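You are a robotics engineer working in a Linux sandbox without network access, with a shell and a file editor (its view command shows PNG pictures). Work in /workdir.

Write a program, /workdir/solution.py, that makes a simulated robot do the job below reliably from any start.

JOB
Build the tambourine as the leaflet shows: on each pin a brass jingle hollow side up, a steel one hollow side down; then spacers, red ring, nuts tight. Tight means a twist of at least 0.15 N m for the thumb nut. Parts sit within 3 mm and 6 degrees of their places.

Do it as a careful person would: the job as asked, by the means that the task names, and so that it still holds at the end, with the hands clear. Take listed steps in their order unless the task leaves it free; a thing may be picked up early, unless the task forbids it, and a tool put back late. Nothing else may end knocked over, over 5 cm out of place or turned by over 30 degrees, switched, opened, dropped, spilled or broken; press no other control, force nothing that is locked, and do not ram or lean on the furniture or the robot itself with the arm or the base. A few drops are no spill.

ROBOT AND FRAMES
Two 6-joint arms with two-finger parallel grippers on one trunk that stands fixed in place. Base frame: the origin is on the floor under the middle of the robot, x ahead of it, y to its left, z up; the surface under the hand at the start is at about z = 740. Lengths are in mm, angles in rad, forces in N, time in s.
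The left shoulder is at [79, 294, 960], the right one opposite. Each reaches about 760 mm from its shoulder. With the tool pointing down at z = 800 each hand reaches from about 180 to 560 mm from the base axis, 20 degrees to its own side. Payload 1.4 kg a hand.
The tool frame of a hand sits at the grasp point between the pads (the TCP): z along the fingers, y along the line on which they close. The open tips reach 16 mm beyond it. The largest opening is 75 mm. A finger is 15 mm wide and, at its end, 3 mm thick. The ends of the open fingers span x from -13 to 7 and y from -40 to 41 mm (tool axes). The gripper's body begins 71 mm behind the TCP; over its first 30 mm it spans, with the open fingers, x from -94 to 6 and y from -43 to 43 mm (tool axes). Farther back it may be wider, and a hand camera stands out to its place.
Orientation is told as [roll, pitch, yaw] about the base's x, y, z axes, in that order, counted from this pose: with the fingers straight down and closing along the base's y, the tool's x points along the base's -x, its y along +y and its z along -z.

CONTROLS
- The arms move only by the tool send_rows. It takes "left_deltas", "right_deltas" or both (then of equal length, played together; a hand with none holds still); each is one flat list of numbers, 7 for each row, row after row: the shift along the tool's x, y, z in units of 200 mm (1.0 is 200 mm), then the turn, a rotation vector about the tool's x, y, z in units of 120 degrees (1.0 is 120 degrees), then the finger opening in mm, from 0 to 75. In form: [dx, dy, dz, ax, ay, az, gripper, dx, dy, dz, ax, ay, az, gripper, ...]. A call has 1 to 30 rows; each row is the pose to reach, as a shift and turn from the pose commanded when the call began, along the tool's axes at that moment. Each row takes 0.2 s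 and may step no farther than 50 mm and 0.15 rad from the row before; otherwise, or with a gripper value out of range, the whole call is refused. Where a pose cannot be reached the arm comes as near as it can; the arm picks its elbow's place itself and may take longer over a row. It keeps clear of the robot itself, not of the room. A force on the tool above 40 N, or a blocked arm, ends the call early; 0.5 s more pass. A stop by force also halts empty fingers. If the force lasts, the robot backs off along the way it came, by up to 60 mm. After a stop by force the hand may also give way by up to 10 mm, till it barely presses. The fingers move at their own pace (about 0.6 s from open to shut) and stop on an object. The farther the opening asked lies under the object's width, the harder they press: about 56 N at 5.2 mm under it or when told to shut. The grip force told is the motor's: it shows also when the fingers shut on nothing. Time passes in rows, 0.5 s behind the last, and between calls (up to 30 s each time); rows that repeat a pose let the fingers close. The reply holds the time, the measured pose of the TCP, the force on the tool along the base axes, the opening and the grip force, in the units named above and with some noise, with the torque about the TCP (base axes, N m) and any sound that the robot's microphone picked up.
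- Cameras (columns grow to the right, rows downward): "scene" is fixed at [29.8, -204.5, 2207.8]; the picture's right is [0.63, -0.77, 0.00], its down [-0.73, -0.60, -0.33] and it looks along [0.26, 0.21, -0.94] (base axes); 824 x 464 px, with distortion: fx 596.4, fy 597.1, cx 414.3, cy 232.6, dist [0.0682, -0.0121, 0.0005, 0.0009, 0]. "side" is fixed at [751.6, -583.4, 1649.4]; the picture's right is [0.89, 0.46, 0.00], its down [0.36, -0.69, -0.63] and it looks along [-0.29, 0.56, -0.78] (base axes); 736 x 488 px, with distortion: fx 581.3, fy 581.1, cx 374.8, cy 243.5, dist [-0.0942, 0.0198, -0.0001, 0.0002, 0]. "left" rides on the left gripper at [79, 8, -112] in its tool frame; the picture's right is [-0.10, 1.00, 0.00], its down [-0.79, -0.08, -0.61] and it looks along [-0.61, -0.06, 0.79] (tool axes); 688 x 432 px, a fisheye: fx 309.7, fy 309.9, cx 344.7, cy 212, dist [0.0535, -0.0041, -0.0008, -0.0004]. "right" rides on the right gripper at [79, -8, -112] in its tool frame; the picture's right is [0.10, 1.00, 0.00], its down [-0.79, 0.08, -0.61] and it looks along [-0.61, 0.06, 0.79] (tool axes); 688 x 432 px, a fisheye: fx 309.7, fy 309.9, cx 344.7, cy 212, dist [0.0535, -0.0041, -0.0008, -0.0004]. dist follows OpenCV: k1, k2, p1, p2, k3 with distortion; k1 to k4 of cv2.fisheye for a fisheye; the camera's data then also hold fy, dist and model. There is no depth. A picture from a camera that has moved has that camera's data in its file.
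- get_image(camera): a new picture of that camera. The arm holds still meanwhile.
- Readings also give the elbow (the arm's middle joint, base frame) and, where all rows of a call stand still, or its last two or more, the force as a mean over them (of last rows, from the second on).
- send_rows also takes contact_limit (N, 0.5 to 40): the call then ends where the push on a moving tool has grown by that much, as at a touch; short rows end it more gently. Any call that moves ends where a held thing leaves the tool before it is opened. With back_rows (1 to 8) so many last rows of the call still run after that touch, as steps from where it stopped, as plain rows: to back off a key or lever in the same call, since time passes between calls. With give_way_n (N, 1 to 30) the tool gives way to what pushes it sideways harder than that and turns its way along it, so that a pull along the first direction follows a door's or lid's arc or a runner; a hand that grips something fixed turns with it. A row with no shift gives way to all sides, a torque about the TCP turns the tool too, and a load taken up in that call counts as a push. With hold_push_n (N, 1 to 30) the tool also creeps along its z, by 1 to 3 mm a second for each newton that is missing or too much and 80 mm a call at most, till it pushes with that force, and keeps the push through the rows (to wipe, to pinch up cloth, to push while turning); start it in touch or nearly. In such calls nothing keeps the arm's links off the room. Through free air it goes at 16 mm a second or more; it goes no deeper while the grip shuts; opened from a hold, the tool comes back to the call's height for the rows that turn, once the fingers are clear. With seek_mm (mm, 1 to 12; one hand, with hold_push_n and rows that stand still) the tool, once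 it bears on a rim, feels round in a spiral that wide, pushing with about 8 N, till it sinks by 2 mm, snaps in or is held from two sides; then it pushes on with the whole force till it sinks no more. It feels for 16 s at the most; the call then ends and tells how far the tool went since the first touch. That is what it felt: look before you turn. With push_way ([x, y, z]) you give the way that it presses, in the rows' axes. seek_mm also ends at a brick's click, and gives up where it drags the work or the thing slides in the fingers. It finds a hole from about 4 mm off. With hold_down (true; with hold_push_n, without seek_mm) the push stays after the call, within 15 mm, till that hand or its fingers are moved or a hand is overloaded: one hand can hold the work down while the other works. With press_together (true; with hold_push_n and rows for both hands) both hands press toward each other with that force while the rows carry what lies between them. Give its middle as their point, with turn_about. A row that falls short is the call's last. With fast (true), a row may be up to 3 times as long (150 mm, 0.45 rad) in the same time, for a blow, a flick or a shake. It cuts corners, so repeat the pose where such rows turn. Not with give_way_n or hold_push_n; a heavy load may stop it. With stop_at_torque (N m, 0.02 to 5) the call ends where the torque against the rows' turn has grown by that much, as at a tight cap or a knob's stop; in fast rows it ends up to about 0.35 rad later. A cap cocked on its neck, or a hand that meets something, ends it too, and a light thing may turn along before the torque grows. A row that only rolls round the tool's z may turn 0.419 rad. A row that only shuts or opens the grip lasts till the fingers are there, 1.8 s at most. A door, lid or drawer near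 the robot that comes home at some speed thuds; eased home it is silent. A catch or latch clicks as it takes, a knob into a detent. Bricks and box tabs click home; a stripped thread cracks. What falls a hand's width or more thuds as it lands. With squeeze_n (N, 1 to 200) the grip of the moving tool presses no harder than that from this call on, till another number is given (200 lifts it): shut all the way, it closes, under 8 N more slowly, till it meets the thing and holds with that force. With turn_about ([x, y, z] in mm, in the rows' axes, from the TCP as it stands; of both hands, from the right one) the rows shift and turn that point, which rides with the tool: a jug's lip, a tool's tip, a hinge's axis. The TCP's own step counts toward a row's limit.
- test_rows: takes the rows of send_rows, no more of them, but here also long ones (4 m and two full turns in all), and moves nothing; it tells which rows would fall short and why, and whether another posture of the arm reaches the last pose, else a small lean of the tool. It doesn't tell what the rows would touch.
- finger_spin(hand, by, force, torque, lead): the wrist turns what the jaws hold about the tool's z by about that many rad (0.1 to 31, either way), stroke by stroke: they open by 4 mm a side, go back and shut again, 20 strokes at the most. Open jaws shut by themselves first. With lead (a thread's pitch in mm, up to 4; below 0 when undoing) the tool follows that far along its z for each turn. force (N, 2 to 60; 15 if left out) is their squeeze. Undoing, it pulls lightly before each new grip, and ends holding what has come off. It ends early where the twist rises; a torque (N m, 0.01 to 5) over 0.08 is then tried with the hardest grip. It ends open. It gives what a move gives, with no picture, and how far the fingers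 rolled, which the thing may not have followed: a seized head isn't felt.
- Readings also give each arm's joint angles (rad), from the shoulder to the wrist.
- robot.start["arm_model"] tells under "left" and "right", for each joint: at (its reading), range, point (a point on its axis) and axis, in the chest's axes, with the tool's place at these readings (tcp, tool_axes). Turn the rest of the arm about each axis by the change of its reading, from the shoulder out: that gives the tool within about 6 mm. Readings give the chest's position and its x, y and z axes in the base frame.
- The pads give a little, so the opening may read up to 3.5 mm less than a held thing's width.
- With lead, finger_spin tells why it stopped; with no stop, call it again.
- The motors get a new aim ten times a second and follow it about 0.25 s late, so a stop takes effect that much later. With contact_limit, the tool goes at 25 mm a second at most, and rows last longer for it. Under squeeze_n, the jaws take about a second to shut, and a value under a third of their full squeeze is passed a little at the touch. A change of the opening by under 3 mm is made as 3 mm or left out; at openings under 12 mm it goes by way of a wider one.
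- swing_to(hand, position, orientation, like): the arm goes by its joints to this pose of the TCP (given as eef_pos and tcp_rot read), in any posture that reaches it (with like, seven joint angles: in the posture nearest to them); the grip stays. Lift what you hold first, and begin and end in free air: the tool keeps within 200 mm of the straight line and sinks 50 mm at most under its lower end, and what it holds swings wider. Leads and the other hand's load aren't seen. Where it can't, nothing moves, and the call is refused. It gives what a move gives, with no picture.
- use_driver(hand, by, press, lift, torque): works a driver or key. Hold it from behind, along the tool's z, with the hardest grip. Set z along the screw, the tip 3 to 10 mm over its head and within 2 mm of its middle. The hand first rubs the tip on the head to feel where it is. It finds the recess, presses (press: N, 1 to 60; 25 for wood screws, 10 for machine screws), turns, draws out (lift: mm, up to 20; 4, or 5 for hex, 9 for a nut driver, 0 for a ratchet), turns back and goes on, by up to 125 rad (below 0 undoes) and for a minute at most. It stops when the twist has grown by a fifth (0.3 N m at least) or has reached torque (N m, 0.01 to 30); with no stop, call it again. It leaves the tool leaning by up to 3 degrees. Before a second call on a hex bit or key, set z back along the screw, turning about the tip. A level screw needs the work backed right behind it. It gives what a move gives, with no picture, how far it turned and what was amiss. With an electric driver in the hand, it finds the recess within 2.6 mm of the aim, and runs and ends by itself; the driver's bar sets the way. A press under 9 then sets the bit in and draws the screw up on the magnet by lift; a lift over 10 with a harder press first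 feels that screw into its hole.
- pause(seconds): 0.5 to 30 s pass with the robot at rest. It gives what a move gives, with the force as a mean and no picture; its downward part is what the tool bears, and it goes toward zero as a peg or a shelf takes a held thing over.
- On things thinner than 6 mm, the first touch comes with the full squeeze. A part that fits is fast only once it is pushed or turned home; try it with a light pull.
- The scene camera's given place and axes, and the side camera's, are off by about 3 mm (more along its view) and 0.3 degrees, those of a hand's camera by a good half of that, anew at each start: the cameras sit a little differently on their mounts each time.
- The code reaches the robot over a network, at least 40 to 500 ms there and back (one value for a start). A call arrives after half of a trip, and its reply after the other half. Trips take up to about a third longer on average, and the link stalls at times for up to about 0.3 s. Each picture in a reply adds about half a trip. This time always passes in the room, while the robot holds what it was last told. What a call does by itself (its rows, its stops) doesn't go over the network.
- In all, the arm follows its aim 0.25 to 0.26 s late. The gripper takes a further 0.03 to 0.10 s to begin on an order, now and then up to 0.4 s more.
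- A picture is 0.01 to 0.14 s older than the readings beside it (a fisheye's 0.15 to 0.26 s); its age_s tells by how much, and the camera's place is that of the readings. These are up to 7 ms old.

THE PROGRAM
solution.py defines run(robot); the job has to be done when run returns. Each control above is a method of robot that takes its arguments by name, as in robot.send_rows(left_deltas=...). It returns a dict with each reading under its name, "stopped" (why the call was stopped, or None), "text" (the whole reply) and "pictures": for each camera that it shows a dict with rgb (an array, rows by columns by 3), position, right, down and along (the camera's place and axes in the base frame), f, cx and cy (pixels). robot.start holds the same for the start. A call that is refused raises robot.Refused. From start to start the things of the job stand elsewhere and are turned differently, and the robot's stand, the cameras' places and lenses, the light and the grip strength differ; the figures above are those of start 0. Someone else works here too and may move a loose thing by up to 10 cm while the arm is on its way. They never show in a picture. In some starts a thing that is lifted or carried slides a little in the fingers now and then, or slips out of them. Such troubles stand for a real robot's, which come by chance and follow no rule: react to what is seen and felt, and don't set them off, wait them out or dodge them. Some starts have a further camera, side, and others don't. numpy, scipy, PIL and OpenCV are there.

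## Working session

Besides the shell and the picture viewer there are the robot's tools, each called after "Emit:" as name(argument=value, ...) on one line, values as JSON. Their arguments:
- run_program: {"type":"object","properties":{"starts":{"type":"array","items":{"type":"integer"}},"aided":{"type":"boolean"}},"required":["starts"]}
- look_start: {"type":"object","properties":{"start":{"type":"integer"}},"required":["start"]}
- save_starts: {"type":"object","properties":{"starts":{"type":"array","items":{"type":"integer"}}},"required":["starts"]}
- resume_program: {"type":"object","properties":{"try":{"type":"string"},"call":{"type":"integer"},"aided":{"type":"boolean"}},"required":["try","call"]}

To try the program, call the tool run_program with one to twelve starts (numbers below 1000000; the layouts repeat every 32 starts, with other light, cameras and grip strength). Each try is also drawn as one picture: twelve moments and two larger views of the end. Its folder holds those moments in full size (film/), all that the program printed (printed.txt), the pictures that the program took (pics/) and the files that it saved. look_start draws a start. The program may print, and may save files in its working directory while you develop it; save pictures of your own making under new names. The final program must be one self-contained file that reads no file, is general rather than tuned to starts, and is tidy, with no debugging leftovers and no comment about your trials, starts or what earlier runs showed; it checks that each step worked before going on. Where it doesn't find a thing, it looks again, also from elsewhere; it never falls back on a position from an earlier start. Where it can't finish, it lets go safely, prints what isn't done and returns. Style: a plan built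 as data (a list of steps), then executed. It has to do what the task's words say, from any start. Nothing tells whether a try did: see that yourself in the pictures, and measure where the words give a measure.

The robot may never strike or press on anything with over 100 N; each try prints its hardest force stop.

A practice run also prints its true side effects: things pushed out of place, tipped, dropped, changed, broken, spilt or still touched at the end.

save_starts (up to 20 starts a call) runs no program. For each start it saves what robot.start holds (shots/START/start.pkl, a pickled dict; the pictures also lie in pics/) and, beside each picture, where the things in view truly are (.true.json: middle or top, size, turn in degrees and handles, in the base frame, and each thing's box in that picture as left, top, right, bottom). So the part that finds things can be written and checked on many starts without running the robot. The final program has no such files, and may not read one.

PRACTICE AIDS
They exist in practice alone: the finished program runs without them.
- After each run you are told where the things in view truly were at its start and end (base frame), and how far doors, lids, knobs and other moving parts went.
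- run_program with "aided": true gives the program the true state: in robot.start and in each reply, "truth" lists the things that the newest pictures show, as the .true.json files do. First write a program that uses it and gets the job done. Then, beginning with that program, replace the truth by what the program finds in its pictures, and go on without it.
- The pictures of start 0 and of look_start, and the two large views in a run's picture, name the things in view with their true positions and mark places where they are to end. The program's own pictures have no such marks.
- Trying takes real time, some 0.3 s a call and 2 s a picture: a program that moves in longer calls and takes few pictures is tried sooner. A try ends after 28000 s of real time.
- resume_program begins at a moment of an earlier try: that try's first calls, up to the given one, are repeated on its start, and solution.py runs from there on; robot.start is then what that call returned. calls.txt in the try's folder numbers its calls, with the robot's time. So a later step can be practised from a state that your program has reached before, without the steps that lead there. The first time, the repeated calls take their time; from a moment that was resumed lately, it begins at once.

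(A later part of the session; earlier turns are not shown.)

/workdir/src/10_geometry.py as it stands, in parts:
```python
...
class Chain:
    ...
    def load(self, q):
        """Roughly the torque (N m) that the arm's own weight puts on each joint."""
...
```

```bash
cd /workdir && cat src/70_rings.py src/80_nuts.py src/90_plan.py
```

```text
# ------------------------------------------------------------------------------ handling the two rings

HOME = np.array([345.0, 20.0, TABLE])  # where both hands reach every post of the ring
BETWEEN_POSTS = (np.arange(9) + 0.5) * POST_STEP
HOLES = BOLT_CIRCLE * ray(np.array(STUDS) * POST_STEP)


def hand_for(held, pose):
    """The tool's pose at which what it holds has this pose."""
    R = pose.R @ held.R.T
    return pose.t - R @ held.t, R


class Ringwork(Handwork):
    """Moving the rings, and putting the red one on."""

    def ring_grips(self, pose):
        """Ways of holding a ring by its wall (its pose in the left hand), the easiest first."""
        arm, around, options = self.left, self.obstacles(pose.t, pose.t), []
        for angle, side in itertools.product(BETWEEN_POSTS, (1, -1)):
            for lean in LEANS[::2]:
                R = attitude(pose.yaw + angle + side * np.pi / 2, lean)
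                p = pose.place(BOLT_CIRCLE * ray(angle) + (2 + tip_drop(R)) * UP) - R @ PAD
                q = arm.at_ease(p, R, 0.12)
                if q is not None:
                    options.append((arm.crowding(q, 46, around) + 8 * lean + 0.5 * abs(q[5]), within((p, R), pose)))
                    break
        return [grip for cost, grip in sorted(options, key=lambda option: option[0]) if cost < 20]

    def lift_ring(self, kind, pose, grip):
        """Take a ring by its wall and lift it."""
        arm = self.left
        outline, test, marks = self.ring_model() if kind == "pin ring" else (RED_OUTLINE, red_edge, hole_marks)
        p, R = hand_for(grip, pose)
        self.make_room_for(arm)
        arm.follow(arm.route(arm.upward(arm.reach(p, R), 45)[-1]), grip=75)
        seen = fit(arm.look(), outline, test, pose, [0.005, 0.005, 0.03, 6, 6, 4], (12, 6, 3, 2, 2), extra=marks)
        say("  lift", kind, round(seen.share, 2), seen.count, seen.t - pose.t, "lean", round(lean_of(R), 2))  # DEV
        if seen.share < 0.55 or seen.count < 30:
            raise Trouble(f"the {kind} is not where it was")
        pose = Pose(seen.t, level(seen).R)
        p, R = hand_for(grip, pose)
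        for _ in range(3):
            arm.approach(p + UP, R, grip=48)
            if np.abs(arm.pose()[0] - p - UP).max() < 2:
                break
        held = within(arm.pose(), pose)
        arm.set_grip(0, squeeze_n=200)
        say("  closed", arm.opening)  # DEV
        if abs(arm.opening - RING_OUT + RING_IN + 1) > 3:
            self.let_go(arm, 30)
            raise Trouble(f"the fingers missed the {kind}")
        arm.held = kind, held
        self.forget(kind, pose.t)
        arm.rise(18, 6)

    def clear_place(self, pose, dislike):
        """The least disliked place to which a ring can be moved; small parts that lie there are put aside."""
        small = [(kind, place) for kind in ("spacer", "nut") for place in self.loose[kind]]
        points, room = self.room([(pose.t, 125)] + [(place, 30) for _, place in small])
        cost = dislike(points) + 10 * np.clip(122 - room, 0, None)
        for _, place in small:
            cost += 25 * (norm(points[..., :2] - place[:2], axis=2) < 135)
        home = at_height(points[np.unravel_index(cost.argmin(), cost.shape)], TABLE)
        say("home", home, cost.min())  # DEV
        for kind, place in small:
            if gap(place, home) < 135:
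                self.fetch(self.left, kind, place)
                self.put_down(self.left, self.free_place(place, [home, pose.t, self.ring.t]))
        return home

    def carry_ring(self, kind, pose, home):
        """Move a ring to a bare place, one stud or wide hole pointing ahead if it can be; gives its new pose."""
        arm = self.left
        for grip in self.ring_grips(pose):
            options = []
            for twist in np.arange(-3, 3.1, 0.15):
                goal = Pose(home, turn(twist * UP) @ pose.R)
                q = arm.at_ease(*hand_for(grip, goal), 0.2)
                if q is not None:
                    askew = abs(wrap(goal.yaw - 0.2, 3 * POST_STEP))
                    options.append((arm.crowding(q, 40, self.obstacles(home, pose.t)) + abs(twist) + 6 * askew,
                                    twist, goal))
            if options and min(options)[0] < 9:
                break
        else:
            raise Trouble(f"the {kind} is out of reach")
        self.lift_ring(kind, pose, grip)
        grip = arm.held[1]
        p, R = hand_for(grip, min(options)[2])
        arm.approach(p + 6 * UP, R, learn=False)
        arm.dip(np.zeros(3), p[2] - 3)
        pose = level(carried(arm.pose(), grip))
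        self.let_go(arm, 22)
        return pose

    def learn_ring(self):
        self.overview()
        self.ring = self.study(self.left, 4, 6.0)
        self.loose["pin ring"] = []

    def bring_ring_home(self):
        """Move the pin ring to where both hands reach its posts."""
        self.note(self.look_down(self.left, HOME + [0, 90, 0]), HOME, 300.0, ["spacer", "nut"])
        home = self.clear_place(self.ring, lambda points: norm((points - HOME)[..., :2] * [1.0, 0.8], axis=2)
                                + 10 * np.clip(HOME[0] - 5 - points[..., 0], 0, None))
        self.ring = turned_like(self.carry_ring("pin ring", self.ring, home), 0.2, 3 * POST_STEP)

    def learn_arm(self, side):
        arm = self.left if side == "left" else self.right
        self.ring = self.study(arm, 7, 4.0 if side == "left" else 1.5)

    def capping_turn(self, grip):
        """With the red ring held so: (cost, number of posts by which to turn it onto the studs), or None."""
        arm, options = self.left, []
        rim = self.ring.t + BOLT_CIRCLE * ray(np.arange(18) * np.pi / 9) + RED_SEAT * UP
        for posts in STUDS:
            p, R = hand_for(grip, Pose(self.ring.t + STUD_TOP * UP, self.ring.R @ turn(posts * POST_STEP * UP)))
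            q = arm.at_ease(p, R, 0.2)
            if q is not None:
                options.append((arm.crowding(q, 40, []) - arm.would_see(rim, p, R).sum(), posts))
        return min(options) if options and min(options)[0] < 0 else None

    def take_red_ring(self):
        """Pick up the red ring with the hand upright; if it lies too far off for that, bring it nearer first."""
        arm = self.left
        for _ in range(2):
            pose = self.locate(arm, "red ring", self.find(arm, "red ring"))
            grips = [(self.capping_turn(grip), grip) for grip in self.ring_grips(pose) if lean_of(grip.R) < 0.3]
            grips = [(how[0] + 10 * lean_of(grip.R), grip) for how, grip in grips if how]
            if grips:
                return self.lift_ring("red ring", pose, min(grips, key=lambda option: option[0])[1])
            self.overview()
            home = self.clear_place(pose, lambda points: (
                0.3 * norm(points - pose.t, axis=2) + 3 * np.clip(330 - points[..., 0], 0, None)
                + 3 * np.clip(norm((points - arm.shoulder)[..., :2], axis=2) - 430, 0, None)
                + 10 * np.clip(235 - norm(points - self.ring.t, axis=2), 0, None)))
            self.loose["red ring"] = [self.carry_ring("red ring", pose, home).t]
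        raise Trouble("the red ring cannot be taken upright")

    def see_red_ring(self):
        """A picture from the left hand, and the pose in it of the red ring that the hand holds."""
        arm = self.left
        view = arm.look()
        red = fit(view, RED_OUTLINE, red_edge, carried(view.tool, arm.held[1]), [0.05, 0.05, 0.05, 4, 4, 4],
                  (16, 9, 5, 3, 2, 2), extra=hole_marks)
        say("    red", round(red.share, 2), red.count, len(hole_marks(view, red)), within(view.tool, red).t - arm.held[1].t, turn_of(within(view.tool, red).R @ arm.held[1].R.T) * 57.3, "tilt", red.R[:2, 2] * 57.3)  # DEV
        if red.share < 0.6 or red.count < 50:
            raise Trouble("the red ring does not show in the hand")
        arm.held = "red ring", within(view.tool, red)
        return view, red

    def ring_below(self):
        """The tambourine's pose from a picture past the held red ring, its studs in the order of the wide holes."""
        view, red = self.see_red_ring()
        for angle in np.arange(24) * np.pi / 12:
            view.cover(view.free, red.place(np.array([
                r * ray(angle + more) + z * UP for r in (RING_IN, RING_OUT + 1) for more in (0, np.pi / 12)
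                for z in (0, RED_HEIGHT)])), 2)
        ring = self.see_ring(view, covered=True) or self.lose_ring()
        a, b = truth_of(view, "top ring", red.t), truth_of(view, "pin ring", red.t)  # DEV
        record(arm='left', kind="red ring", call=CALLS[0], p=view.p, R=view.R, tool=view.tool, opening=22, seen=red, ring=ring, fitted=[list(f) for f in self.fitted], a=a, b=b, capped=False)  # DEV
        if a and b:  # DEV
            say("    TRUTH red", red.place(5 * UP) - ring.place(23 * UP) - (np.array(a["centre"]) - b["centre"]), round(np.degrees(wrap(red.yaw - ring.yaw - np.radians(a["yaw"] - b["yaw"]), 3 * POST_STEP)), 1), a["tilt"])  # DEV
        return turned_like(Pose(ring.t, ring.R), red.yaw, 3 * POST_STEP)

    def cap(self):
        """Put the red ring on, its wide holes over the studs."""
        arm = self.left
        if not arm.held:
            self.take_red_ring()
        how = self.capping_turn(arm.held[1])
        if how is None:
            raise Trouble("the red ring cannot be held over the studs")
        below = Pose(self.ring.t, self.ring.R @ turn(how[1] * POST_STEP * UP))
        self.make_room_for(arm)
        for attempt in range(14):
            touch = arm.reach(*hand_for(arm.held[1], Pose(below.place(STUD_TOP * UP), below.R)))
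            lift = (16 if attempt else 30) / arm.rates(touch, arm.held[1].t)[2, 1]
            arm.approach(*arm.pose(touch + SHOULDER * lift), drop=15)
            below = self.ring_below()
            holes, tips = arm.held[1].place(HOLES), below.place(HOLES + STUD_TOP * UP)
            q = arm.swing_onto(holes, tips)
            misses = arm.point(holes, q) - tips
            say("   hover", (q - arm.q)[FINE] * 1000, misses.ravel())  # DEV
            if norm(misses[:, :2], axis=1).max() > 0.55 + 0.04 * attempt or np.abs(misses[:, 2]).max() > 2:
                continue
            arm.line_up(holes, tips)
            say("   lined", (arm.point(holes, arm.swing_onto(holes, tips, [1])) - tips).ravel())  # DEV
            for push in (10, 14):
                arm.dip(arm.held[1].t, tips[:, 2].mean() - push)
                depths = (tips - self.see_red_ring()[1].place(HOLES))[:, 2]
                say("   dipped", push, depths, (arm.point(arm.held[1].place(HOLES)) - below.place(HOLES))[:, :2].ravel(), arm.force)  # DEV
                if not 1.0 < depths.min() < 4:
                    break
            if depths.min() >= 4:
                break
            arm.dip(arm.held[1].t, tips[:, 2].mean() + 14, relax=True)
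        else:
            raise Trouble("the red ring does not go onto the studs")
        arm.move(*hand_for(arm.held[1], Pose(below.place((RED_SEAT - 2) * UP), below.R)), 3)
        say("   lowered", (self.see_red_ring()[1].place(HOLES) - below.place(HOLES)).ravel(), arm.force)  # DEV
        self.let_go(arm, 20)
        self.capped = True
        self.check_cap()

    def check_cap(self):
        """See that the red ring lies level on the spacers."""
        self.left.rise(30, settle=4)
        view = self.left.look()
        outline, test, marks = self.ring_model()
        pose = fit(view, outline, test, self.ring, [0.05, 0.05, 0.03, 5, 5, 6], (12, 7, 4, 3, 2, 2), extra=marks)
        say("   capped", round(pose.share, 2), pose.count, len(marks(view, pose)), pose.t - self.ring.t, turn_of(pose.R @ self.ring.R.T) * 57.3)  # DEV
        if pose.share < 0.55 or max(pose.post(index, 0)[2] for index in STUDS) > TABLE + 4.5:
            raise Trouble("the red ring does not lie on the spacers")
        self.ring = level(pose)


# ----------------------------------------------------------------------------------------- the nuts

NUT = PARTS["nut"]
NUT_STARTED = STUD_TOP - NUT.mouth - 3.3  # height of a nut that rests on the start of its thread
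NUT_IN_HAND = np.array([0.0, 0.0, 13.0])
TIGHT = 0.36  # twist (N m) to be read at the wrist; this allows for what the joints' friction adds


def heading_of(arm):
    return bearing(-arm.pose()[1][:, 0])


def clockwise(start, end):
    """The clockwise turn from one heading to another."""
    return (start - end + 1) % (2 * np.pi) - 1


class Nutwork(Ringwork):
    """Screwing the nuts down, stroke by stroke."""

    def see_nut(self, index, height):
        """Where a picture from the left hand shows the nut on a stud, and its height; it was about this high."""
        view = self.left.look()
        ring = self.see_ring(view) or self.lose_ring()
        for start in (height, NUT.seat, NUT.seat + 3, NUT_STARTED):
            seen = see_part(view, "nut", Pose(ring.post(index, start)), [0.01, 0.01, 0.01, 0.2, 0.2, 2], (4, 3, 2, 2))
            say("   nut", round(seen.share, 2), seen.count, seen.t - ring.post(index, 0), within(view.tool, seen).t, ring.t, "yaw %.1f" % np.degrees(ring.yaw))  # DEV
            if seen.share > 0.6:
                return seen.t, seen.t[2] - ring.t[2]
        self.fitted[index].remove("nut")
        raise Trouble(f"no nut shows on stud {index}")

    def stroke_range(self, centre):
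        """The first and the last heading of the longest stroke that the left hand can make about a nut."""
        arm, runs = self.left, [[]]
        facing = bearing(centre - arm.shoulder)
        for heading in facing + np.arange(1.8, -1.81, -0.1):
            R = attitude(heading, 0)
            q = arm.at_ease(centre - R @ NUT_IN_HAND - 12 * ray(facing), R, 0.1)
            if q is not None and arm.crowding(q, 44, []) < 3:
                runs[-1].append(heading)
            else:
                runs.append([])
        run = max(runs, key=len)
        if len(run) < 6:
            raise Trouble("a nut is out of reach")
        return run[0], run[-1]

    def grip_nut(self, index, centre, height, heading):
        """Shut the left hand on the nut on a stud. Gives the nut's place and its height as they are seen."""
        arm, R = self.left, attitude(heading, 0)
        for slack in (1.0, 1.15, 1.3, 1.45):
            arm.approach(centre - R @ NUT_IN_HAND, R, drop=12, grip=44)
            centre, height = self.see_nut(index, height)
            if (np.abs(within(arm.pose(), Pose(centre)).t - NUT_IN_HAND) < slack * np.array([2.5, 3, 3.5])).all():
                arm.set_grip(0, squeeze_n=200)
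                if abs(arm.opening - 2 * NUT.radius + 1) > 3:
                    break
                return centre, height
        raise Trouble(f"the fingers miss the nut on stud {index}")

    def turn_nut(self, local, last, drag):
        """Turn the held nut, bearing on it lightly, till the hand has the last heading; tells if it got tight."""
        arm = self.left
        path = arm.circle(arm.point(local), clockwise(heading_of(arm), last), drag - 2.5 * UP)
        if not path or not arm.follow(path, settle=1, stop_at_torque=0.14)["stopped"]:
            say("   stroke", len(path), drag, arm.force, arm.torque * 100)  # DEV
            return False
        twists = [0.0]
        for q in arm.circle(arm.point(local), max(clockwise(heading_of(arm), last), 0), -2.5 * UP):
            arm.follow([q], settle=0)
            arm.play([arm.aim] * 3)
            twists.append(arm.torque[2])
            say("   twist %.2f %.0f" % (twists[-1], 1000 * (arm.q - q)[5]), arm.force)  # DEV
            if np.mean(twists[-2:]) > TIGHT:
                return True
            if sum(twist > 0.15 for twist in twists) > 7:
                return np.median(twists[-5:]) > 0.7 * TIGHT
        return False

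    def release_nut(self, local, heading):
        """Let go of a nut on its stud and lift the hand, turning it back to this heading."""
        arm = self.left
        arm.shift(np.zeros(6), hold=0)
        arm.set_grip(44, 3)
        arm.follow(arm.circle(arm.point(local), -clockwise(heading, heading_of(arm)), 14 * UP, 0.28), settle=0,
                   fast=True)

    def take_upright(self):
        """Pick up a nut with the hand upright; one that lies too far off for that is brought nearer first."""
        arm = self.left
        place = self.find(arm, "nut")
        for _ in range(3):
            self.fetch(arm, "nut", place)
            if lean_of(arm.held[1].R) < 0.04:
                return
            place = self.free_place(arm.pose()[0], [self.ring.t])
            self.put_down(arm, place)
        raise Trouble("no nut can be taken upright")

    def start_nut(self, index):
        """Set a nut on a stud and give it its first turn."""
        arm = self.left
        if not arm.held:
            self.take_upright()
        first, last = self.stroke_range(self.ring.post(index, NUT_STARTED))
        self.thread(arm, index)
        local, arm.held = arm.held[1].t * [1, 0, 1], None
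        self.fitted[index].append("nut")
        self.turn_nut(local, last, np.zeros(3))
        self.release_nut(local, first)

    def fasten(self, index):
        """Screw a nut onto a stud till it is tight. The strokes also keep the stud where the hand turns freely."""
        arm = self.left
        if "nut" not in self.fitted[index]:
            self.start_nut(index)
        self.make_room_for(arm)
        height = NUT_STARTED
        centre = self.ring.post(index, height)
        keep = centre - max(0.0, gap(centre, arm.shoulder) - 445) * ray(bearing(centre - arm.shoulder))
        for _ in range(40):
            first, last = self.stroke_range(centre)
            centre, height = self.grip_nut(index, centre, height, first)
            local = within(arm.pose(), Pose(centre)).t * [1, 0, 1]
            drag = at_height(keep - centre, 0) * min(0.7, 4 / (gap(keep, centre) + 1e-6))
            if self.turn_nut(local, last, drag) and height < NUT.seat + 2:
                self.release_nut(local, heading_of(arm))
                return
            self.release_nut(local, first)
        raise Trouble(f"the nut on stud {index} does not get tight")


# ----------------------------------------------------------------------------------------- the plan

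class Job(Nutwork):
    """All the steps of the job, and the way back to a known state after one has gone wrong."""

    def stand_back(self):
        """Free the hands from what they do not carry, and lift them."""
        for arm in (self.left, self.right):
            if arm.held and arm.opening < 4:
                arm.held = None
            if arm.pose()[0][2] < CROSSING - 25:
                if not arm.held and arm.grip < 1:
                    self.let_go(arm, 20)
                else:
                    arm.rise(30, 8)

    def recover(self):
        """Take stock after a step has gone wrong."""
        self.stand_back()
        self.overview()
        if self.ring and self.ring_lost:
            self.ring = self.locate(self.right if self.left.held else self.left, "pin ring", self.ring.t)
            self.ring_lost = False

    def finish(self):
        self.overview()


Step = namedtuple("Step", "what action arguments")
ATTEMPTS = 5
PLAN = [
    Step("find the pin ring", Job.learn_ring, ()),
    Step("move the pin ring within reach of both hands", Job.bring_ring_home, ()),
    *(Step(f"calibrate the {side} arm on the pin ring", Job.learn_arm, (side,)) for side in ("left", "right")),
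    *(Step(f"put a {kind} on pin {index}", Job.slip_on, (kind, index))
      for kind in ("brass jingle", "steel jingle") for index in PINS),
    *(Step(f"put a spacer on stud {index}", Job.slip_on, ("spacer", index)) for index in STUDS),
    Step("put the red ring on", Job.cap, ()),
    *(Step(f"screw a nut tight on stud {index}", Job.fasten, (index,)) for index in STUDS),
    *(Step(f"try the nut on stud {index} again", Job.fasten, (index,)) for index in STUDS),
    Step("draw the hands back", Job.finish, ()),
]


def perform(job, step):
    """Carry out a step, taking stock and trying again where it goes wrong; tells whether it worked."""
    for attempt in range(ATTEMPTS):
        say("STEP", step.what, attempt, "call", CALLS[0])  # DEV
        try:
            if attempt:
                job.recover()
            step.action(job, *step.arguments)
            return True
        except (Trouble, job.robot.Refused) as trouble:
            print(f"{step.what}: {trouble}")
            say("TROUBLE", trouble)  # DEV
    return False


def run(robot):
    job = Job(robot)
    for number, step in enumerate(PLAN):
        if not perform(job, step):
            job.stand_back()
            print("not done:", "; ".join(step.what for step in PLAN[number:]))
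            return
    print("the tambourine is built")
```

```bash
cd /workdir && cat dev/xc.py dev/xr.py dev/ed.py dev/pp.py dev/sum.sh build.sh; ls dev runs
```

```text
import pickle,traceback,copy,os
LOG=open('log.txt','w'); CLOCK=[0]; CALLS=[0]; RECORDS=[]
def say(*a): print(f'{CLOCK[0]:.0f}',*a,file=LOG,flush=True)
np.set_printoptions(precision=1,suppress=True,linewidth=200)
def plain(x): return dict(t=x.t,R=x.R) if isinstance(x,Pose) else x
def record(**k):
    RECORDS.append({a:plain(b) for a,b in k.items()}); pickle.dump(RECORDS,open('records.pkl','wb'))
def truth_of(v,name,near):
    c=[t for t in (v.truth or []) if t['name']==name]
    return min(c,key=lambda t:gap(t['centre'],near)) if c else None
class Counting:
    def __init__(s,r): s.r=r; s.start=r.start; s.Refused=r.Refused
    def __getattr__(s,n):
        f=getattr(s.r,n)
        def g(*a,**k):
            CALLS[0]+=1
            return f(*a,**k)
        return g
def freeze(x):
    if isinstance(x,Counting): return ('ROBOT',)
    if isinstance(x,(Pose,View,Chain,Arm,Bench)):
        d=dict(x.__dict__)
        if isinstance(x,View):
            d.pop('colours',None); 
            if d['image'].ndim==3:
                d['image']=cv2.imencode('.jpg',d['image'].astype(np.uint8))[1].tobytes(); d['free']=cv2.imencode('.png',d['free'].astype(np.uint8))[1].tobytes(); d['matness']=cv2.imencode('.jpg',np.clip(d['matness']*30+170,0,255).astype(np.uint8))[1].tobytes()
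        return ('OBJ',type(x).__name__,freeze(d))
    if isinstance(x,dict): return {k:freeze(v) for k,v in x.items()}
    if isinstance(x,list): return [freeze(v) for v in x]
    if isinstance(x,Sighting): return ('SIG',[freeze(v) for v in x])
    if isinstance(x,tuple): return ('TUP',[freeze(v) for v in x])
    return x
def thaw(x,robot):
    if isinstance(x,tuple):
        if x[0]=='ROBOT': return robot
        if x[0]=='SIG': return Sighting(*(thaw(v,robot) for v in x[1]))
        if x[0]=='TUP': return tuple(thaw(v,robot) for v in x[1])
        o=object.__new__(globals()[x[1]]); o.__dict__.update(thaw(x[2],robot))
        if x[1]=='View':
            if isinstance(o.image,bytes):
                o.image,o.free,o.matness=(cv2.imdecode(np.frombuffer(b,np.uint8),-1) for b in(o.image,o.free,o.matness)); o.matness=(o.matness-170.)/30
            for k in('image','free','matness'): setattr(o,k,getattr(o,k).astype(np.float32))
        return o
    if isinstance(x,dict): return {k:thaw(v,robot) for k,v in x.items()}
    if isinstance(x,list): return [thaw(v,robot) for v in x]
    return x
def save(J,name):
    pickle.dump((CALLS[0],freeze(J)),open(f'state_{name}.pkl','wb')); say('SAVED',name,'call',CALLS[0])
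def load(robot,path):
    CALLS[0],f=pickle.load(open(path,'rb')); return thaw(f,robot)
def attempt(f,*a,n=3):
    for k in range(n):
        say('STEP',f.__name__,a,k,'call',CALLS[0])
        try: return f(*a) or True
        except Trouble as e: say('TROUBLE',e)
def run(robot):
    robot=Counting(robot); first=0
    s=open('/workdir/dev/from.txt').read().split()
    if s:
        J=load(robot,f'/workdir/runs/{s[0]}/state_{s[1]}.pkl'); first=int(s[2]) if len(s)>2 else int(s[1]); J.__dict__.setdefault('ring_lost',False)
    else: J=Job(robot)
    last=int(s[3]) if len(s)>3 else 99
    for n,step in enumerate(PLAN):
        if n<first or n>last: continue
        if n==4: save(J,'home')
        if n>0: save(J,n)
        if not perform(J,step):
            J.stand_back(); say('GAVE UP',n); return
    say('DONE')
def sub(f,*pairs):
    s=open(f).read()
    for a,b in pairs:
        assert a in s,(f,a); s=s.replace(a,b)
    open(f,'w').write(s)
def cut(f,a,b,new=''):
    s=open(f).read(); i=s.index(a); j=s.index(b,i) if b else len(s); open(f,'w').write(s[:i]+new+s[j:])
exec(open('/workdir/dev/lib.py').read())
# pp.py run time... : montage of the pictures taken nearest to these clock times
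run=sys.argv[1]; C=[(int(l.split()[0]),float(l.split()[1])) for l in open(f'/workdir/runs/{run}/calls.txt') if 'get_image' in l]
ims=[]
for t in sys.argv[2:]:
    c=min(C,key=lambda c:abs(c[1]-float(t))); f=picpath(run,c[0]); print(c,f); ims.append(cv2.resize(gam(cv2.imread(f)),(688,432)))
if len(ims)%2: ims.append(0*ims[0])
cv2.imwrite('/tmp/a.png',np.vstack([np.hstack(ims[k:k+2]) for k in range(0,len(ims),2)]))
#!/bin/sh
grep -E "STEP|TROUBLE|TRUTH|dip|contact|fetch|home|SAVED|ADRIFT" runs/$1/log.txt | cut -c1-${2:-130}
#!/bin/sh
cd /workdir; cat src/*.py "$@" > solution.py; python -m py_compile solution.py
dev:
D.pkl
base.py
c1.png
c1.py
c2.py
c3.py
c4.py
crop.py
d1.py
d10.py
d2.py
d3.py
d4.py
d5.py
d6.py
d7.py
d8.py
d9.py
ds.py
e1.py
e2.py
e3.py
e4.py
e5.py
e6.py
ed.py
f1.py
f2.py
f3.py
f4.py
f5.py
fit0.py
fits.pkl
fits2.pkl
from.txt
g1.py
h1.py
h2.py
h3.py
h4.py
h5.py
h6.py
kin.py
lib.py
m1.png
m2.png
mont.py
old_arm.py
plot.py
pp.py
pz.py
pz2.py
r1.py
r2.py
s1.py
s2.py
s3.py
st.py
sum.sh
t1.py
t10.py
t11.py
t12.py
t2.py
t3.py
t4.py
t5.py
t6.py
t7.py
t8.py
t9.py
vis0.py
x1.py
x2.py
x3.py
x4.py
x5.py
x6.py
x7.py
x8.py
x9.py
xc.py
xr.py

runs:
003_start0
004_start1
004_start2
005_start0
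005_start23
005_start8
006_start0
006_start8
007_start12
007_start3
008_start12
008_start3
009_start3
010_start0
011_start0
012_start3
013_start0
013_start12
013_start8
014_start0
014_start12
014_start8
015_start0
015_start1
016_start1
016_start29
017_start28
017_start29
018_start28
018_start4
019_start28
019_start4
020_start28
020_start4
021_start28
022_start28
023_start28
024_start28
025_start28
026_start28
027_start28
028_start28
029_start28
030_start101
030_start102
031_start101
031_start102
031_start103
031_start104
031_start4
031_start8
```

```bash
cd /workdir && cat dev/lib.py dev/st.py dev/ds.py dev/pz.py; ls runs/031_start102 | head -40; grep -n "left the tool" -B12 -A14 runs/031_start102/log.txt | cut -c1-220 | head -80
```

```text
import glob,pickle,sys,json
_g=globals()
for f in sorted(glob.glob('/workdir/src/*.py')): exec(compile(open(f).read(),f,'exec'),_g)
np.set_printoptions(precision=2,suppress=True,linewidth=200)
def loadpic(path):
    d=json.load(open(path.replace('.png','.json'))); d['rgb']=cv2.imread(path)[...,::-1].copy(); return d
def nominal_mount(side):
    y=1 if side=='left' else -1
    al=np.array([-0.6095,-0.0592*y,0.7906]); ri=np.array([-0.0975*y,0.9952,0]); al/=norm(al); ri-=al*(ri@al); ri/=norm(ri)
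    return np.array([79.3,8.*y,-112]),np.array([ri,np.cross(al,ri),al]).T
def gam(im): return (255*(np.clip(im,0,255)/255.)**0.7).astype(np.uint8)
def overlay(v,outline,test,f,sc=2,box=None,reach=2):
    pts,al,ou,w=outline((v.p-f.t)@f.R); px,n,found,seen=find_edges(v,f.place(pts),al@f.R.T,ou@f.R.T,reach,test); u=v.pixels(f.place(pts))
    im=cv2.resize(gam(v.image[...,::-1]),None,fx=sc,fy=sc,interpolation=cv2.INTER_CUBIC); im=np.ascontiguousarray(im)
    for a,b,nn,g,s,ww in zip(u,px,n,found,seen,w):
        if not (g or s): continue
        q=tuple(np.round((a+.5)*sc-.5).astype(int).tolist()); m=(b-a)@nn
        cv2.circle(im,q,1,((0,255,255) if ww>.5 else (255,255,0)) if g else (0,0,255),-1)
        if g: cv2.line(im,q,tuple(np.round((a+.5)*sc-.5+nn*m*15).astype(int).tolist()),(255,0,255),1)
    return im
def rough_ring(v,near,reach):
    m,fr,P=plan_view(v,np.clip(1-np.abs(v.matness)/0.6,0,1)*2-.4,near,748,120+reach,2.)
    g=radii(120,2.); K=((g>76)&(g<98))*1.; K-=((g>55)&(g<120)&(K==0))*.3
    S=cv2.filter2D(m*fr,-1,K)[60:-60,60:-60]; return P[60:-60,60:-60][np.unravel_index(S.argmax(),S.shape)]
def dot(im,v,P,sc,col=(0,0,255),r=2):
    for u in np.atleast_2d(v.pixels(np.array(P))): cv2.circle(im,tuple(np.round((u+.5)*sc-.5).astype(int).tolist()),r,col,-1)
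def handview(path,op):
    side='left' if 'left' in path else 'right'; v=View(loadpic(path)); mp,mR=nominal_mount(side); R=v.R@mR.T; p=v.p-R@mp; v.tool=p,R
    for b in gripper_bodies(op): v.cover(v.free,b@R.T+p,5)
    return v

def picpath(run,call):
    calls=[int(l.split()[0]) for l in open(f'/workdir/runs/{run}/calls.txt') if 'get_image' in l]
    pics=sorted((f for f in glob.glob(f'/workdir/runs/{run}/pics/*.png') if int(f.split('/')[-1].split('_')[0])>0),key=lambda f:int(f.split('/')[-1].split('_')[0]))
    return pics[len(pics)-len(calls)+calls.index(call)]
exec(open('/workdir/dev/lib.py').read())
import os; os.chdir('/tmp'); exec(open('/workdir/dev/xc.py').read()); os.chdir('/workdir')
def say(*a): print(*a)
np.set_printoptions(precision=1,suppress=True,linewidth=200)
exec(open('/workdir/dev/st.py').read())
import re,functools
@functools.lru_cache(None)
def state(run): return load(None,f'runs/{run}/state_home.pkl')
def true_view(run,t,op):
    C=[(int(l.split()[0]),float(l.split()[1])) for l in open(f'/workdir/runs/{run}/calls.txt') if 'get_image' in l]
    c=min(C,key=lambda c:abs(c[1]-t)); f=picpath(run,c[0]); J=state(run); a=J.left if 'left' in f else J.right
    v=View(loadpic(f)); R=v.R@a.told_mount[1].T; p=v.p-R@a.told_mount[0]
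    q,_=a.chain.solve(p,R,a.facing(bearing(p-a.shoulder))); v.tool=p,R=a.pose(q); v.p,v.R=p+R@a.mount[0],R@a.mount[1]
    for b in gripper_bodies(op): v.cover(v.free,b@R.T+p,5)
    return v
def items(run,what):
    kind=None
    for l in open(f'runs/{run}/log.txt'):
        w=l.split()
        if w[1]=='fetch': kind=' '.join(w[3:5]) if 'jingle' in l else w[3]
        if w[1] in what: yield float(w[0])+.3,w[1],kind,l
def show(v,kind,s,sc=4,box=(65,45)):
    im=overlay(v,part_outline(kind),EDGES[kind],s,sc); 
    if kind in EYES: dot(im,v,s.place(EYES[kind][0]*UP),sc)
    c=np.clip(v.pixels(s.t),box,(688-box[0],432-box[1])).astype(int)
    return im[(c[1]-box[1])*sc:(c[1]+box[1])*sc,(c[0]-box[0])*sc:(c[0]+box[0])*sc].copy()
def mont(ims,n=3):
    while len(ims)%n: ims.append(0*ims[0])
    cv2.imwrite('/tmp/a.png',np.vstack([np.hstack(ims[k:k+n]) for k in range(0,len(ims),n)]))
exec(open('/workdir/dev/lib.py').read())
# pz.py run:time ... : zoomed crops round the fingertips
ims=[]
for a in sys.argv[1:]:
    run,t=a.split(':'); C=[(int(l.split()[0]),float(l.split()[1])) for l in open(f'/workdir/runs/{run}/calls.txt') if 'get_image' in l]
    c=min(C,key=lambda c:abs(c[1]-float(t))); f=picpath(run,c[0]); im=gam(cv2.imread(f))[130:290,245:455]
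    im=cv2.resize(im,None,fx=2.5,fy=2.5,interpolation=cv2.INTER_CUBIC); cv2.putText(im,a,(4,14),0,.5,(0,255,255)); ims.append(im)
while len(ims)%3: ims.append(0*ims[0])
cv2.imwrite('/tmp/a.png',np.vstack([np.hstack(ims[k:k+3]) for k in range(0,len(ims),3)]))
calls.txt
film
film.png
log.txt
pics
printed.txt
records.pkl
solution.py
state_1.pkl
state_2.pkl
state_3.pkl
state_4.pkl
state_5.pkl
state_6.pkl
state_7.pkl
state_8.pkl
state_9.pkl
state_home.pkl
110-238       nudge [5.3 0. ] [ 0.8  0.2 -0.  -0.1  3.6  0. ]
111-240    dip 9 [ 0.4 -2.1 -7.2] [-0.8  1.2  0.3]
112-240     ring 0.86 77 3 [-0.8  1.  -1.1] [ 0.1 -0.  -0.2]
113-240    contact [ 0.8 -1.1 -7.3] 0.89 64 [ 0.  -0.1  0.1] depth 1.2
114-246     ring 0.8 132 3 [ 0.7 -0.2 -0.8] [ 0.2 -0.1  1. ]
115-246   seated brass jingle 2 0.77 91 [ 0.3  1.2 -0.4] brass 0.99 ([332.0, 190.0, 755.0], 0, [752.0, 757.0])
116-246 SAVED 6 call 99
117-246 STEP put a brass jingle on pin 4 0 call 99
118-257   fetch right brass jingle [ 337. -220.] lean 0.0 1.0 118 [-0.6 -0.2  0.7] [-1.6 -8.2  1.8]
119-261   approach right [-0.8  5.4 -0.4 -0.9  2.2  1.1] [-0.4 -0.7 -1.5]
120-261   around 1.0 118 [ 0.2  1.  -1. ] [-0.7 -1.7 -0.5]
121-264   closed 43.2 [-2.1  1.5  9.5]
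122:270 ADRIFT right stopped in row 18 (right hand): the held thing left the tool; the commanded pose is now the measured one "_elbow: [163.1, -78.1, 1098.0]\nright joints allow a turn about the tool's z of: [2.618, -1.5
123:270 TROUBLE the right hand stopped: stopped in row 18 (right hand): the held thing left the tool; the commanded pose is now the measured one
124-270 STEP put a brass jingle on pin 4 1 call 107
125-281 overview {'red ring': [[575.0, 461.0]], 'brass jingle': [[422.0, -148.0], [346.0, -142.0], [417.0, -227.0], [292.0, 110.0]], 'steel jingle': [[500.0, -152.0], [579.0, -156.0], [504.0, -75.0], [496.0, -231.0], [57
126-289   fetch right brass jingle [ 343. -143.] lean 0.0 1.0 118 [-0.  -0.6  0.6] [-0.4 -8.4  1.7]
127-293   approach right [-0.5  1.6 -1.1  1.5 -2.6  1. ] [-0.4  0.1 -0.3]
128-293   around 1.0 118 [-1.2  3.1 -0.6] [ 0.9 -3.   0.4]
129-297   approach right [-0.3  1.6  5.5 -5.6  4.5 -0.6] [-0.6 -1.3 -1.6]
130-297   around 1.0 118 [ 0.2 -0.4  0.1] [-0.8 -0.9 -1.7]
131-300   closed 45.4 [-2.2  0.5  8.3]
132-308   approach right [ 0.  -3.2 -1.5 -1.   1.  -1.9] [0.7 1.  1.8]
133-308     held 1.23 57 [-2.3 -0.3  8.3] [ 2.6 -3.1]
134-308     ring 0.88 96 5 [-0.8  0.2  0.3] [ 0.  -0.  -1.1]
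135-308     TRUTH brass jingle [-1.5 -0.9  2.9] 37
136-308    hover [50.7 -0.9 36.8] [ 5.3  7.8 22.8]
137-310       nudge [-0.  36.8] [ 0.5 -1.7  3.9 -1.4 -0.2 33. ]
```

```bash
cd /workdir && grep -n "left the tool" -B12 -A14 runs/031_start104/log.txt | cut -c1-220 | head -60
```

```text
183-381     ring 0.66 33 6 [-0.5  1.  -0.4] [ 0.  -0.  -0.2]
184-381    contact [-0.5  0.7 -9.1] 0.85 57 [-0.1  0.  -0.1] depth 0.0
185-388     ring 0.53 41 7 [ 1.4 -0.9  0.2] [-0.1  0.   0.6]
186-388   seated brass jingle 8 0.97 114 [ 1.1 -1.3  1.7] brass 0.98 ([429.0, -22.0, 755.0], 0, [752.0, 757.0])
187-388 SAVED 10 call 169
188-388 STEP put a steel jingle on pin 1 0 call 169
189-396   fetch right steel jingle [ 570. -178.] lean 0.3 1.0 120 [ 2.9  0.5 -0.2] [-2.   3.8 -2.3]
190-400   approach right [ 1.8 -6.   6.  -3.1  1.2  4. ] [-0.3  0.8  1.5]
191-400   around 0.98 118 [-0.4 -0.3 -1.3] [0.1 1.1 2.8]
192-405   approach right [-2.  -0.2  0.1  0.3 -0.6 -0.7] [ 0.1 -0.9  0. ]
193-405   around 1.0 120 [-0.1  0.2 -0.4] [ 0.3 -1.1  0.4]
194-408   closed 45.1 [-0.6  1.1 11.4]
195:412 ADRIFT right stopped in row 6 (right hand): the held thing left the tool; the commanded pose is now the measured one "t_elbow: [274.2, -199.0, 1111.9]\nright joints allow a turn about the tool's z of: [1.571, -2.
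196:412 TROUBLE the right hand stopped: stopped in row 6 (right hand): the held thing left the tool; the commanded pose is now the measured one
197-412 STEP put a steel jingle on pin 1 1 call 178
198-418 overview {'red ring': [[625.0, 334.0]], 'steel jingle': [[600.0, -251.0], [567.0, -132.0], [675.0, -232.0], [621.0, -327.0], [655.0, -155.0], [694.0, -306.0]], 'spacer': [[484.0, 414.0], [403.0, 522.0], [634.0, 4
199-429   fetch right steel jingle [ 549. -139.] lean 0.24 0.42 51 [ 0.9 -1.3 -2.7] [-8.9 -4.7  9.2]
200-433   approach right [ 1.4 -3.8 -8.7  7.1  2.5 -1.3] [1.6 0.8 3.9]
201-433   around 0.38 46 [-5.9 -2.  -0.9] [7.5 2.7 4.8]
202-438   approach right [-0.9 -3.7 -4.9  6.6  0.6 -7.3] [ 0.9 -0.6  2.9]
203-438   around 0.36 43 [-1.8 -1.2  0.1] [2.8 0.6 2.7]
204-443   approach right [  0.4   1.2 -13.7  11.4   0.8  -4.2] [1.5 0.4 2.7]
205-443   around 0.35 42 [-1.1 -0.7  1.3] [2.5 1.  1.4]
206-447   closed 0.0 [ 2.1 -0.2 11.4]
207-451 TROUBLE the fingers missed the steel jingle
208-451 STEP put a steel jingle on pin 1 2 call 193
209-456 overview {'red ring': [[625.0, 334.0]], 'steel jingle': [[600.0, -251.0], [675.0, -232.0], [567.0, -132.0], [620.0, -328.0], [655.0, -155.0], [694.0, -306.0]], 'spacer': [[403.0, 522.0], [484.0, 414.0], [634.0, 4
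210-467   fetch right steel jingle [ 549. -139.] lean 0.24 0.48 58 [ 2.8 -0.3 -5.5] [-7.4 -3.6  6.4]
```

```bash
cd /workdir && sed -n 100,112p runs/031_start102/calls.txt | cut -c1-200; sed -n 172,182p runs/031_start104/calls.txt | cut -c1-200; python dev/pp.py 031_start102 281 308 ; cp /tmp/a.png /tmp/b.png; python dev/pp.py 031_start104 418 429 433 443; python - <<'E'
import cv2,numpy as np
cv2.imwrite('/tmp/a.png',np.vstack([cv2.imread('/tmp/b.png'),cv2.imread('/tmp/a.png')]))
E
```

```text
100 252.9 s send_rows
101 256.9 s send_rows
102 257.1 s get_image
103 260.8 s send_rows
104 261.2 s get_image
105 263.9 s send_rows
106 265.1 s send_rows
107 269.7 s send_rows
108 270.7 s send_rows
109 272.3 s send_rows
110 273.7 s send_rows
111 274.5 s swing_to
112 280.9 s send_rows
172 400.4 s send_rows
173 400.5 s get_image
174 405.3 s send_rows
175 405.5 s get_image
176 407.9 s send_rows
177 409.1 s send_rows
178 412.2 s send_rows
179 413.1 s swing_to
180 417.6 s send_rows
181 417.7 s get_image
182 419.5 s get_image
(113, 281.0) /workdir/runs/031_start102/pics/141_side.png
(124, 307.7) /workdir/runs/031_start102/pics/153_right.png
(181, 417.7) /workdir/runs/031_start104/pics/217_side.png
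(184, 429.0) /workdir/runs/031_start104/pics/220_right.png
(186, 433.0) /workdir/runs/031_start104/pics/222_right.png
(190, 443.0) /workdir/runs/031_start104/pics/227_right.png
```

View /tmp/a.png

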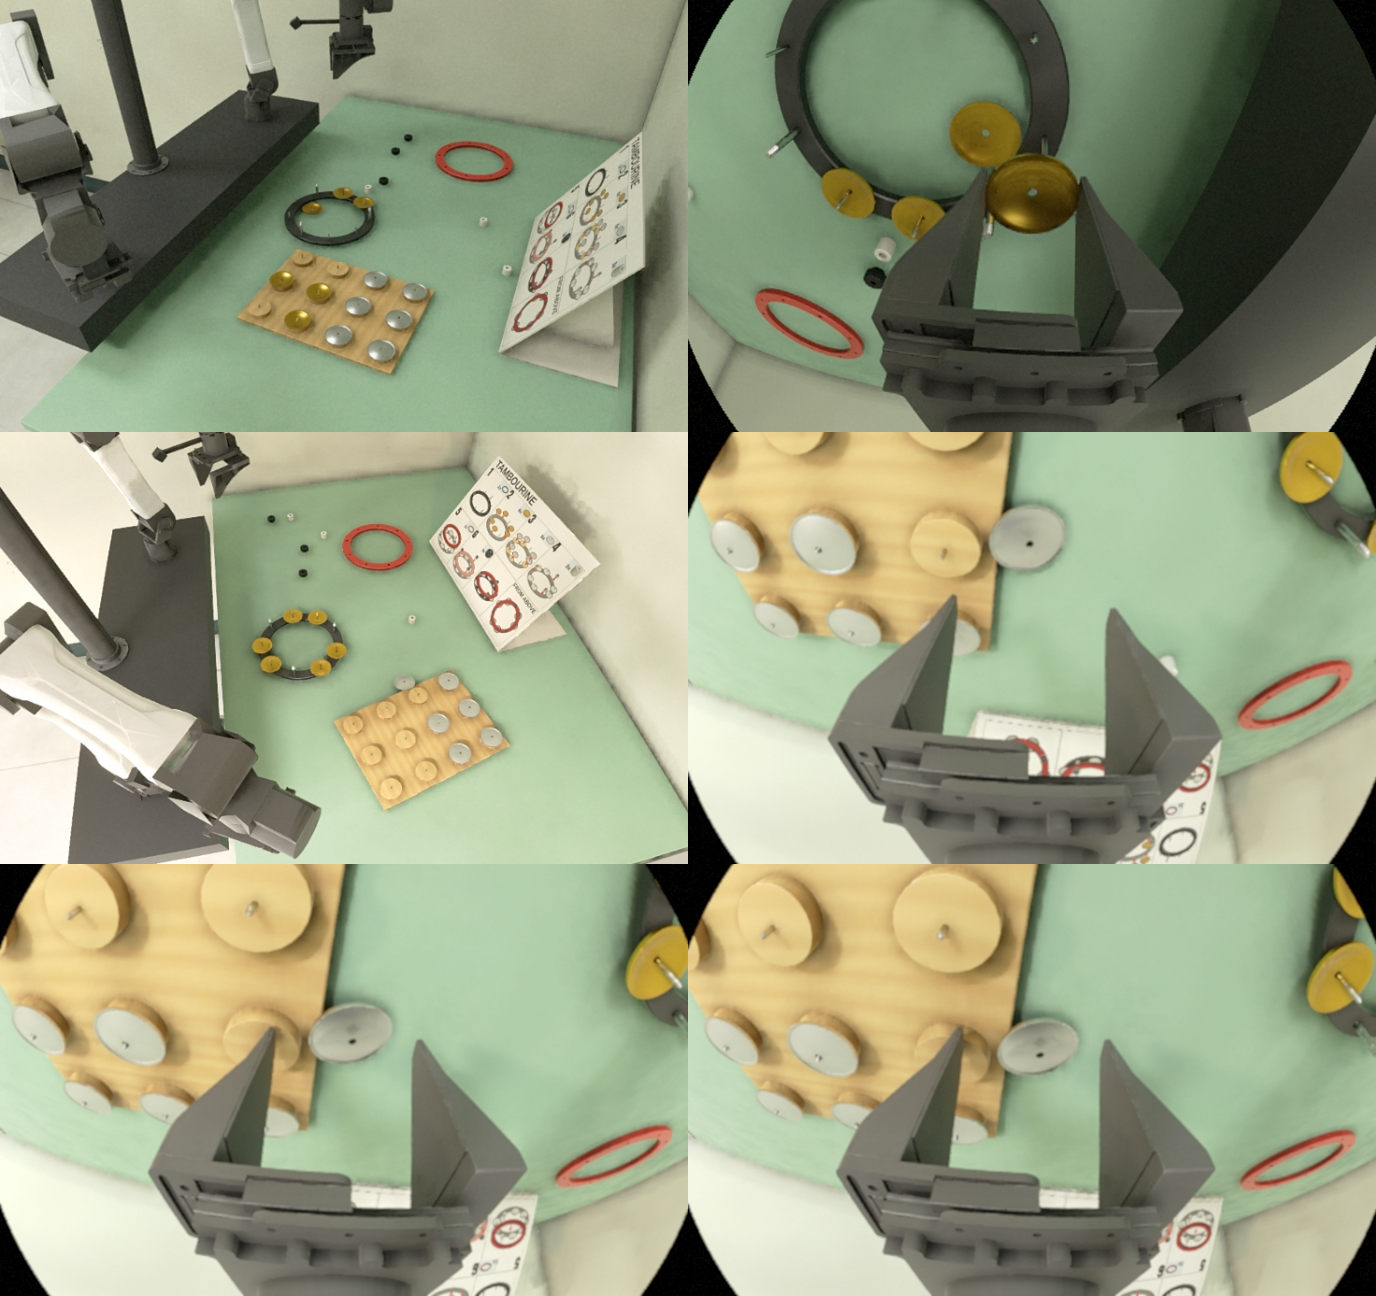

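```bash
cd /workdir; grep -n "closed" runs/031_start103/log.txt | awk '{print $1,$3,$4,$5,$6,$7}' | tr '\n' ';'; echo; n=$(grep -n "closed.* 4\.4\]" runs/031_start103/log.txt | head -1 | cut -d: -f1); sed -n "$((n-10)),$((n+14))p" runs/031_start103/log.txt | cut -c1-150; python - <<'E'
import pickle
d=pickle.load(open('/workdir/shots/0/start.pkl','rb'))
print(d['arm_model']['left']['range'])
E
```

```text
26:75 21.4    ;82:194 45.4 [-2.1 -2.1 12. ];99:224 44.2 [-1.5 -0.5 11.6] ;120:263 43.8 [-0.6 0.6 10.1] ;139:301 45.1 [-0.7 0.5 11.1] ;156:333 44.5 [-2.5 -1.3 10.8] ;176:369 44.5 [-1. 0.2 10.2] ;199:415 43.5 [-4.1 -3.3 4.4] ;428:700 45.1 [ 0.2 1.6 12.2];446:739 43.8 [-0.1 -2.1 11.7] ;468:783 44.8 [-0.8 0.9 11.7] ;490:826 45.4 [-0.1 -0.4 12.7] ;511:870 44.8 [ 1.8 0.3 12.3];529:908 14.7 [-1.9 -1.2 12.4] ;546:945 15.0 [-0.9 1.6 13.8] ;566:985 14.1 [ 0.3 -0.3 14.5];620:1078 22.1 [-2.2 0.5 10.7] ;624:1100 21.8    ;631:1128 22.4    ;662:1174 22.1 [-2.5 1.8 9.9] ;731:1438 22.1 [-1.6 0.6 11.1] ;840:1800 22.1 [-1.3 0.1 11.4] ;
388 STEP put a steel jingle on pin 1 0 call 176
393   fetch right steel jingle [ 571. -232.] lean 0.0 1.0 120 [-0.8 -1.   5.2] [5.2 2.7 3.1]
398   approach right [ 2.8 11.2 10.5 -4.  12.8  0.8] [-3.7 -1.5 -7.2]
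398   around 0.97 106 [ 2.4 -3.7 -1.8] [-6.1  2.2 -5.4]
402   approach right [-0.6  3.5 14.4 -0.3  0.6  1.8] [-4.4 -1.3 -4.8]
402   around 1.0 120 [0.6 0.2 0.6] [-5.  -1.5 -5.5]
407   approach right [ 0.2  6.7 10.2 -1.2  0.6  1.7] [-3.7 -0.7 -5.4]
407   around 1.0 120 [0.3 0.2 0.1] [-4.  -1.  -5.5]
412   approach right [-0.1 10.4  1.5  4.1 -1.3  3.3] [-3.4 -0.5 -5.2]
412   around 1.0 120 [0.8 0.9 0.3] [-4.2 -1.4 -5.5]
415   closed 43.5 [-4.1 -3.3  4.4]
425   approach right [ 1.2  2.9 -4.3  1.1  2.6  2.5] [ 0.3  0.5 -0.4]
425     held 1.02 40 [-2.9 -0.   5.3] [ 2.3 -1.3]
425     ring 0.9 63 8 [-1.4  3.2 -1. ] [ 0.  -0.1 -0.1]
425     TRUTH steel jingle [-2.4 -0.6 -0.6] 37
425    hover [ 43.3 -18.2   5.1] [ 7.2  3.1 20.2]
427       nudge [-18.2   5.1] [ -1.   -0.4   8.2  -3.5 -17.4  -0.1]
429       nudge [-4.2 29.6] [-0.   0.3 -0.9 -0.1 -5.  26. ]
431    dip 9 [-0.6 -1.1 -5.4] [-2.6 -3.3  2.7]
432    dip 13 [-0.7 -0.6 -5.6] [-1.2 -1.   2.6]
432     ring 0.92 86 9 [-0.4 -0.  -2.6] [-0.   0.1 -0.1]
432    contact [-0.7 -0.5 -3.7] 0.54 35 [-0.5  0.3  0.5] depth 2.0
434     held 0.86 30 [-3.4 -0.3  4.9] [ 1.  -0.1]
434     ring 0.88 74 9 [ 0.2 -0.  -0.6] [0. 0. 0.]
434     TRUTH steel jingle [-1.6 -1.2 -0.5] 36
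[[-2.58309, 3.01942], [-1.53589, 2.05949], [0.0, 0.0], [0.03491, 3.05433], [-1.53589, 1.53589], [0.03491, 3.10669], [-2.05949, 2.05949]]
```

```bash
cd /workdir && for r in 4 8 101 102 103 104; do echo "== $r"; grep -E "TROUBLE|GAVE" runs/031_start$r/log.txt | cut -c1-110 | head -12; done; grep -h "around" runs/031_start*/log.txt | python -c "
import sys,re,numpy as np
E=np.array([[float(x) for x in re.findall(r'\[([^\]]*)\]',l)[1].split()] for l in sys.stdin]);print(len(E),np.percentile(np.abs(E),[50,75,90,97],axis=0))"
```

```text
== 4
1020 TROUBLE no nut shows on stud 0
1134 TROUBLE the nut does not go onto post 0
1222 TROUBLE the nut does not go onto post 0
1322 TROUBLE the nut does not go onto post 0
1417 TROUBLE the nut does not go onto post 0
1419 GAVE UP 20
== 8
783 TROUBLE the steel jingle does not go onto post 8
891 TROUBLE the steel jingle does not go onto post 8
977 TROUBLE the steel jingle does not go onto post 8
1082 TROUBLE the steel jingle does not go onto post 8
1186 TROUBLE the steel jingle does not go onto post 8
1188 GAVE UP 15
== 101
913 TROUBLE the left hand stopped: stopped in row 18 (left hand): the arm was blocked; the commanded pose is n
923 TROUBLE the nut is not where it was seen
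933 TROUBLE the nut is not where it was seen
943 TROUBLE the nut is not where it was seen
954 TROUBLE the nut is not where it was seen
955 GAVE UP 20
== 102
270 TROUBLE the right hand stopped: stopped in row 18 (right hand): the held thing left the tool; the commande
400 TROUBLE the brass jingle is not where it was seen
414 TROUBLE the brass jingle is not where it was seen
428 TROUBLE the brass jingle is not where it was seen
441 TROUBLE the brass jingle is not where it was seen
455 TROUBLE the brass jingle is not where it was seen
457 GAVE UP 9
== 103
52 TROUBLE the nut is not where it was seen
513 TROUBLE the steel jingle does not go onto post 1
622 TROUBLE the steel jingle does not go onto post 1
1808 TROUBLE the tambourine is not where it was
1936 TROUBLE no nut shows on stud 6
1971 TROUBLE no loose nut is to be seen
2002 TROUBLE no loose nut is to be seen
2034 TROUBLE no loose nut is to be seen
2034 GAVE UP 22
== 104
412 TROUBLE the right hand stopped: stopped in row 6 (right hand): the held thing left the tool; the commanded
451 TROUBLE the fingers missed the steel jingle
483 TROUBLE the steel jingle does not show between the fingers
511 TROUBLE the steel jingle does not show between the fingers
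549 TROUBLE the fingers missed the steel jingle
550 GAVE UP 10
143 [[1.2   1.    1.4  ]
 [1.85  1.65  2.65 ]
 [3.06  2.28  4.78 ]
 [5.444 2.874 5.748]]
```

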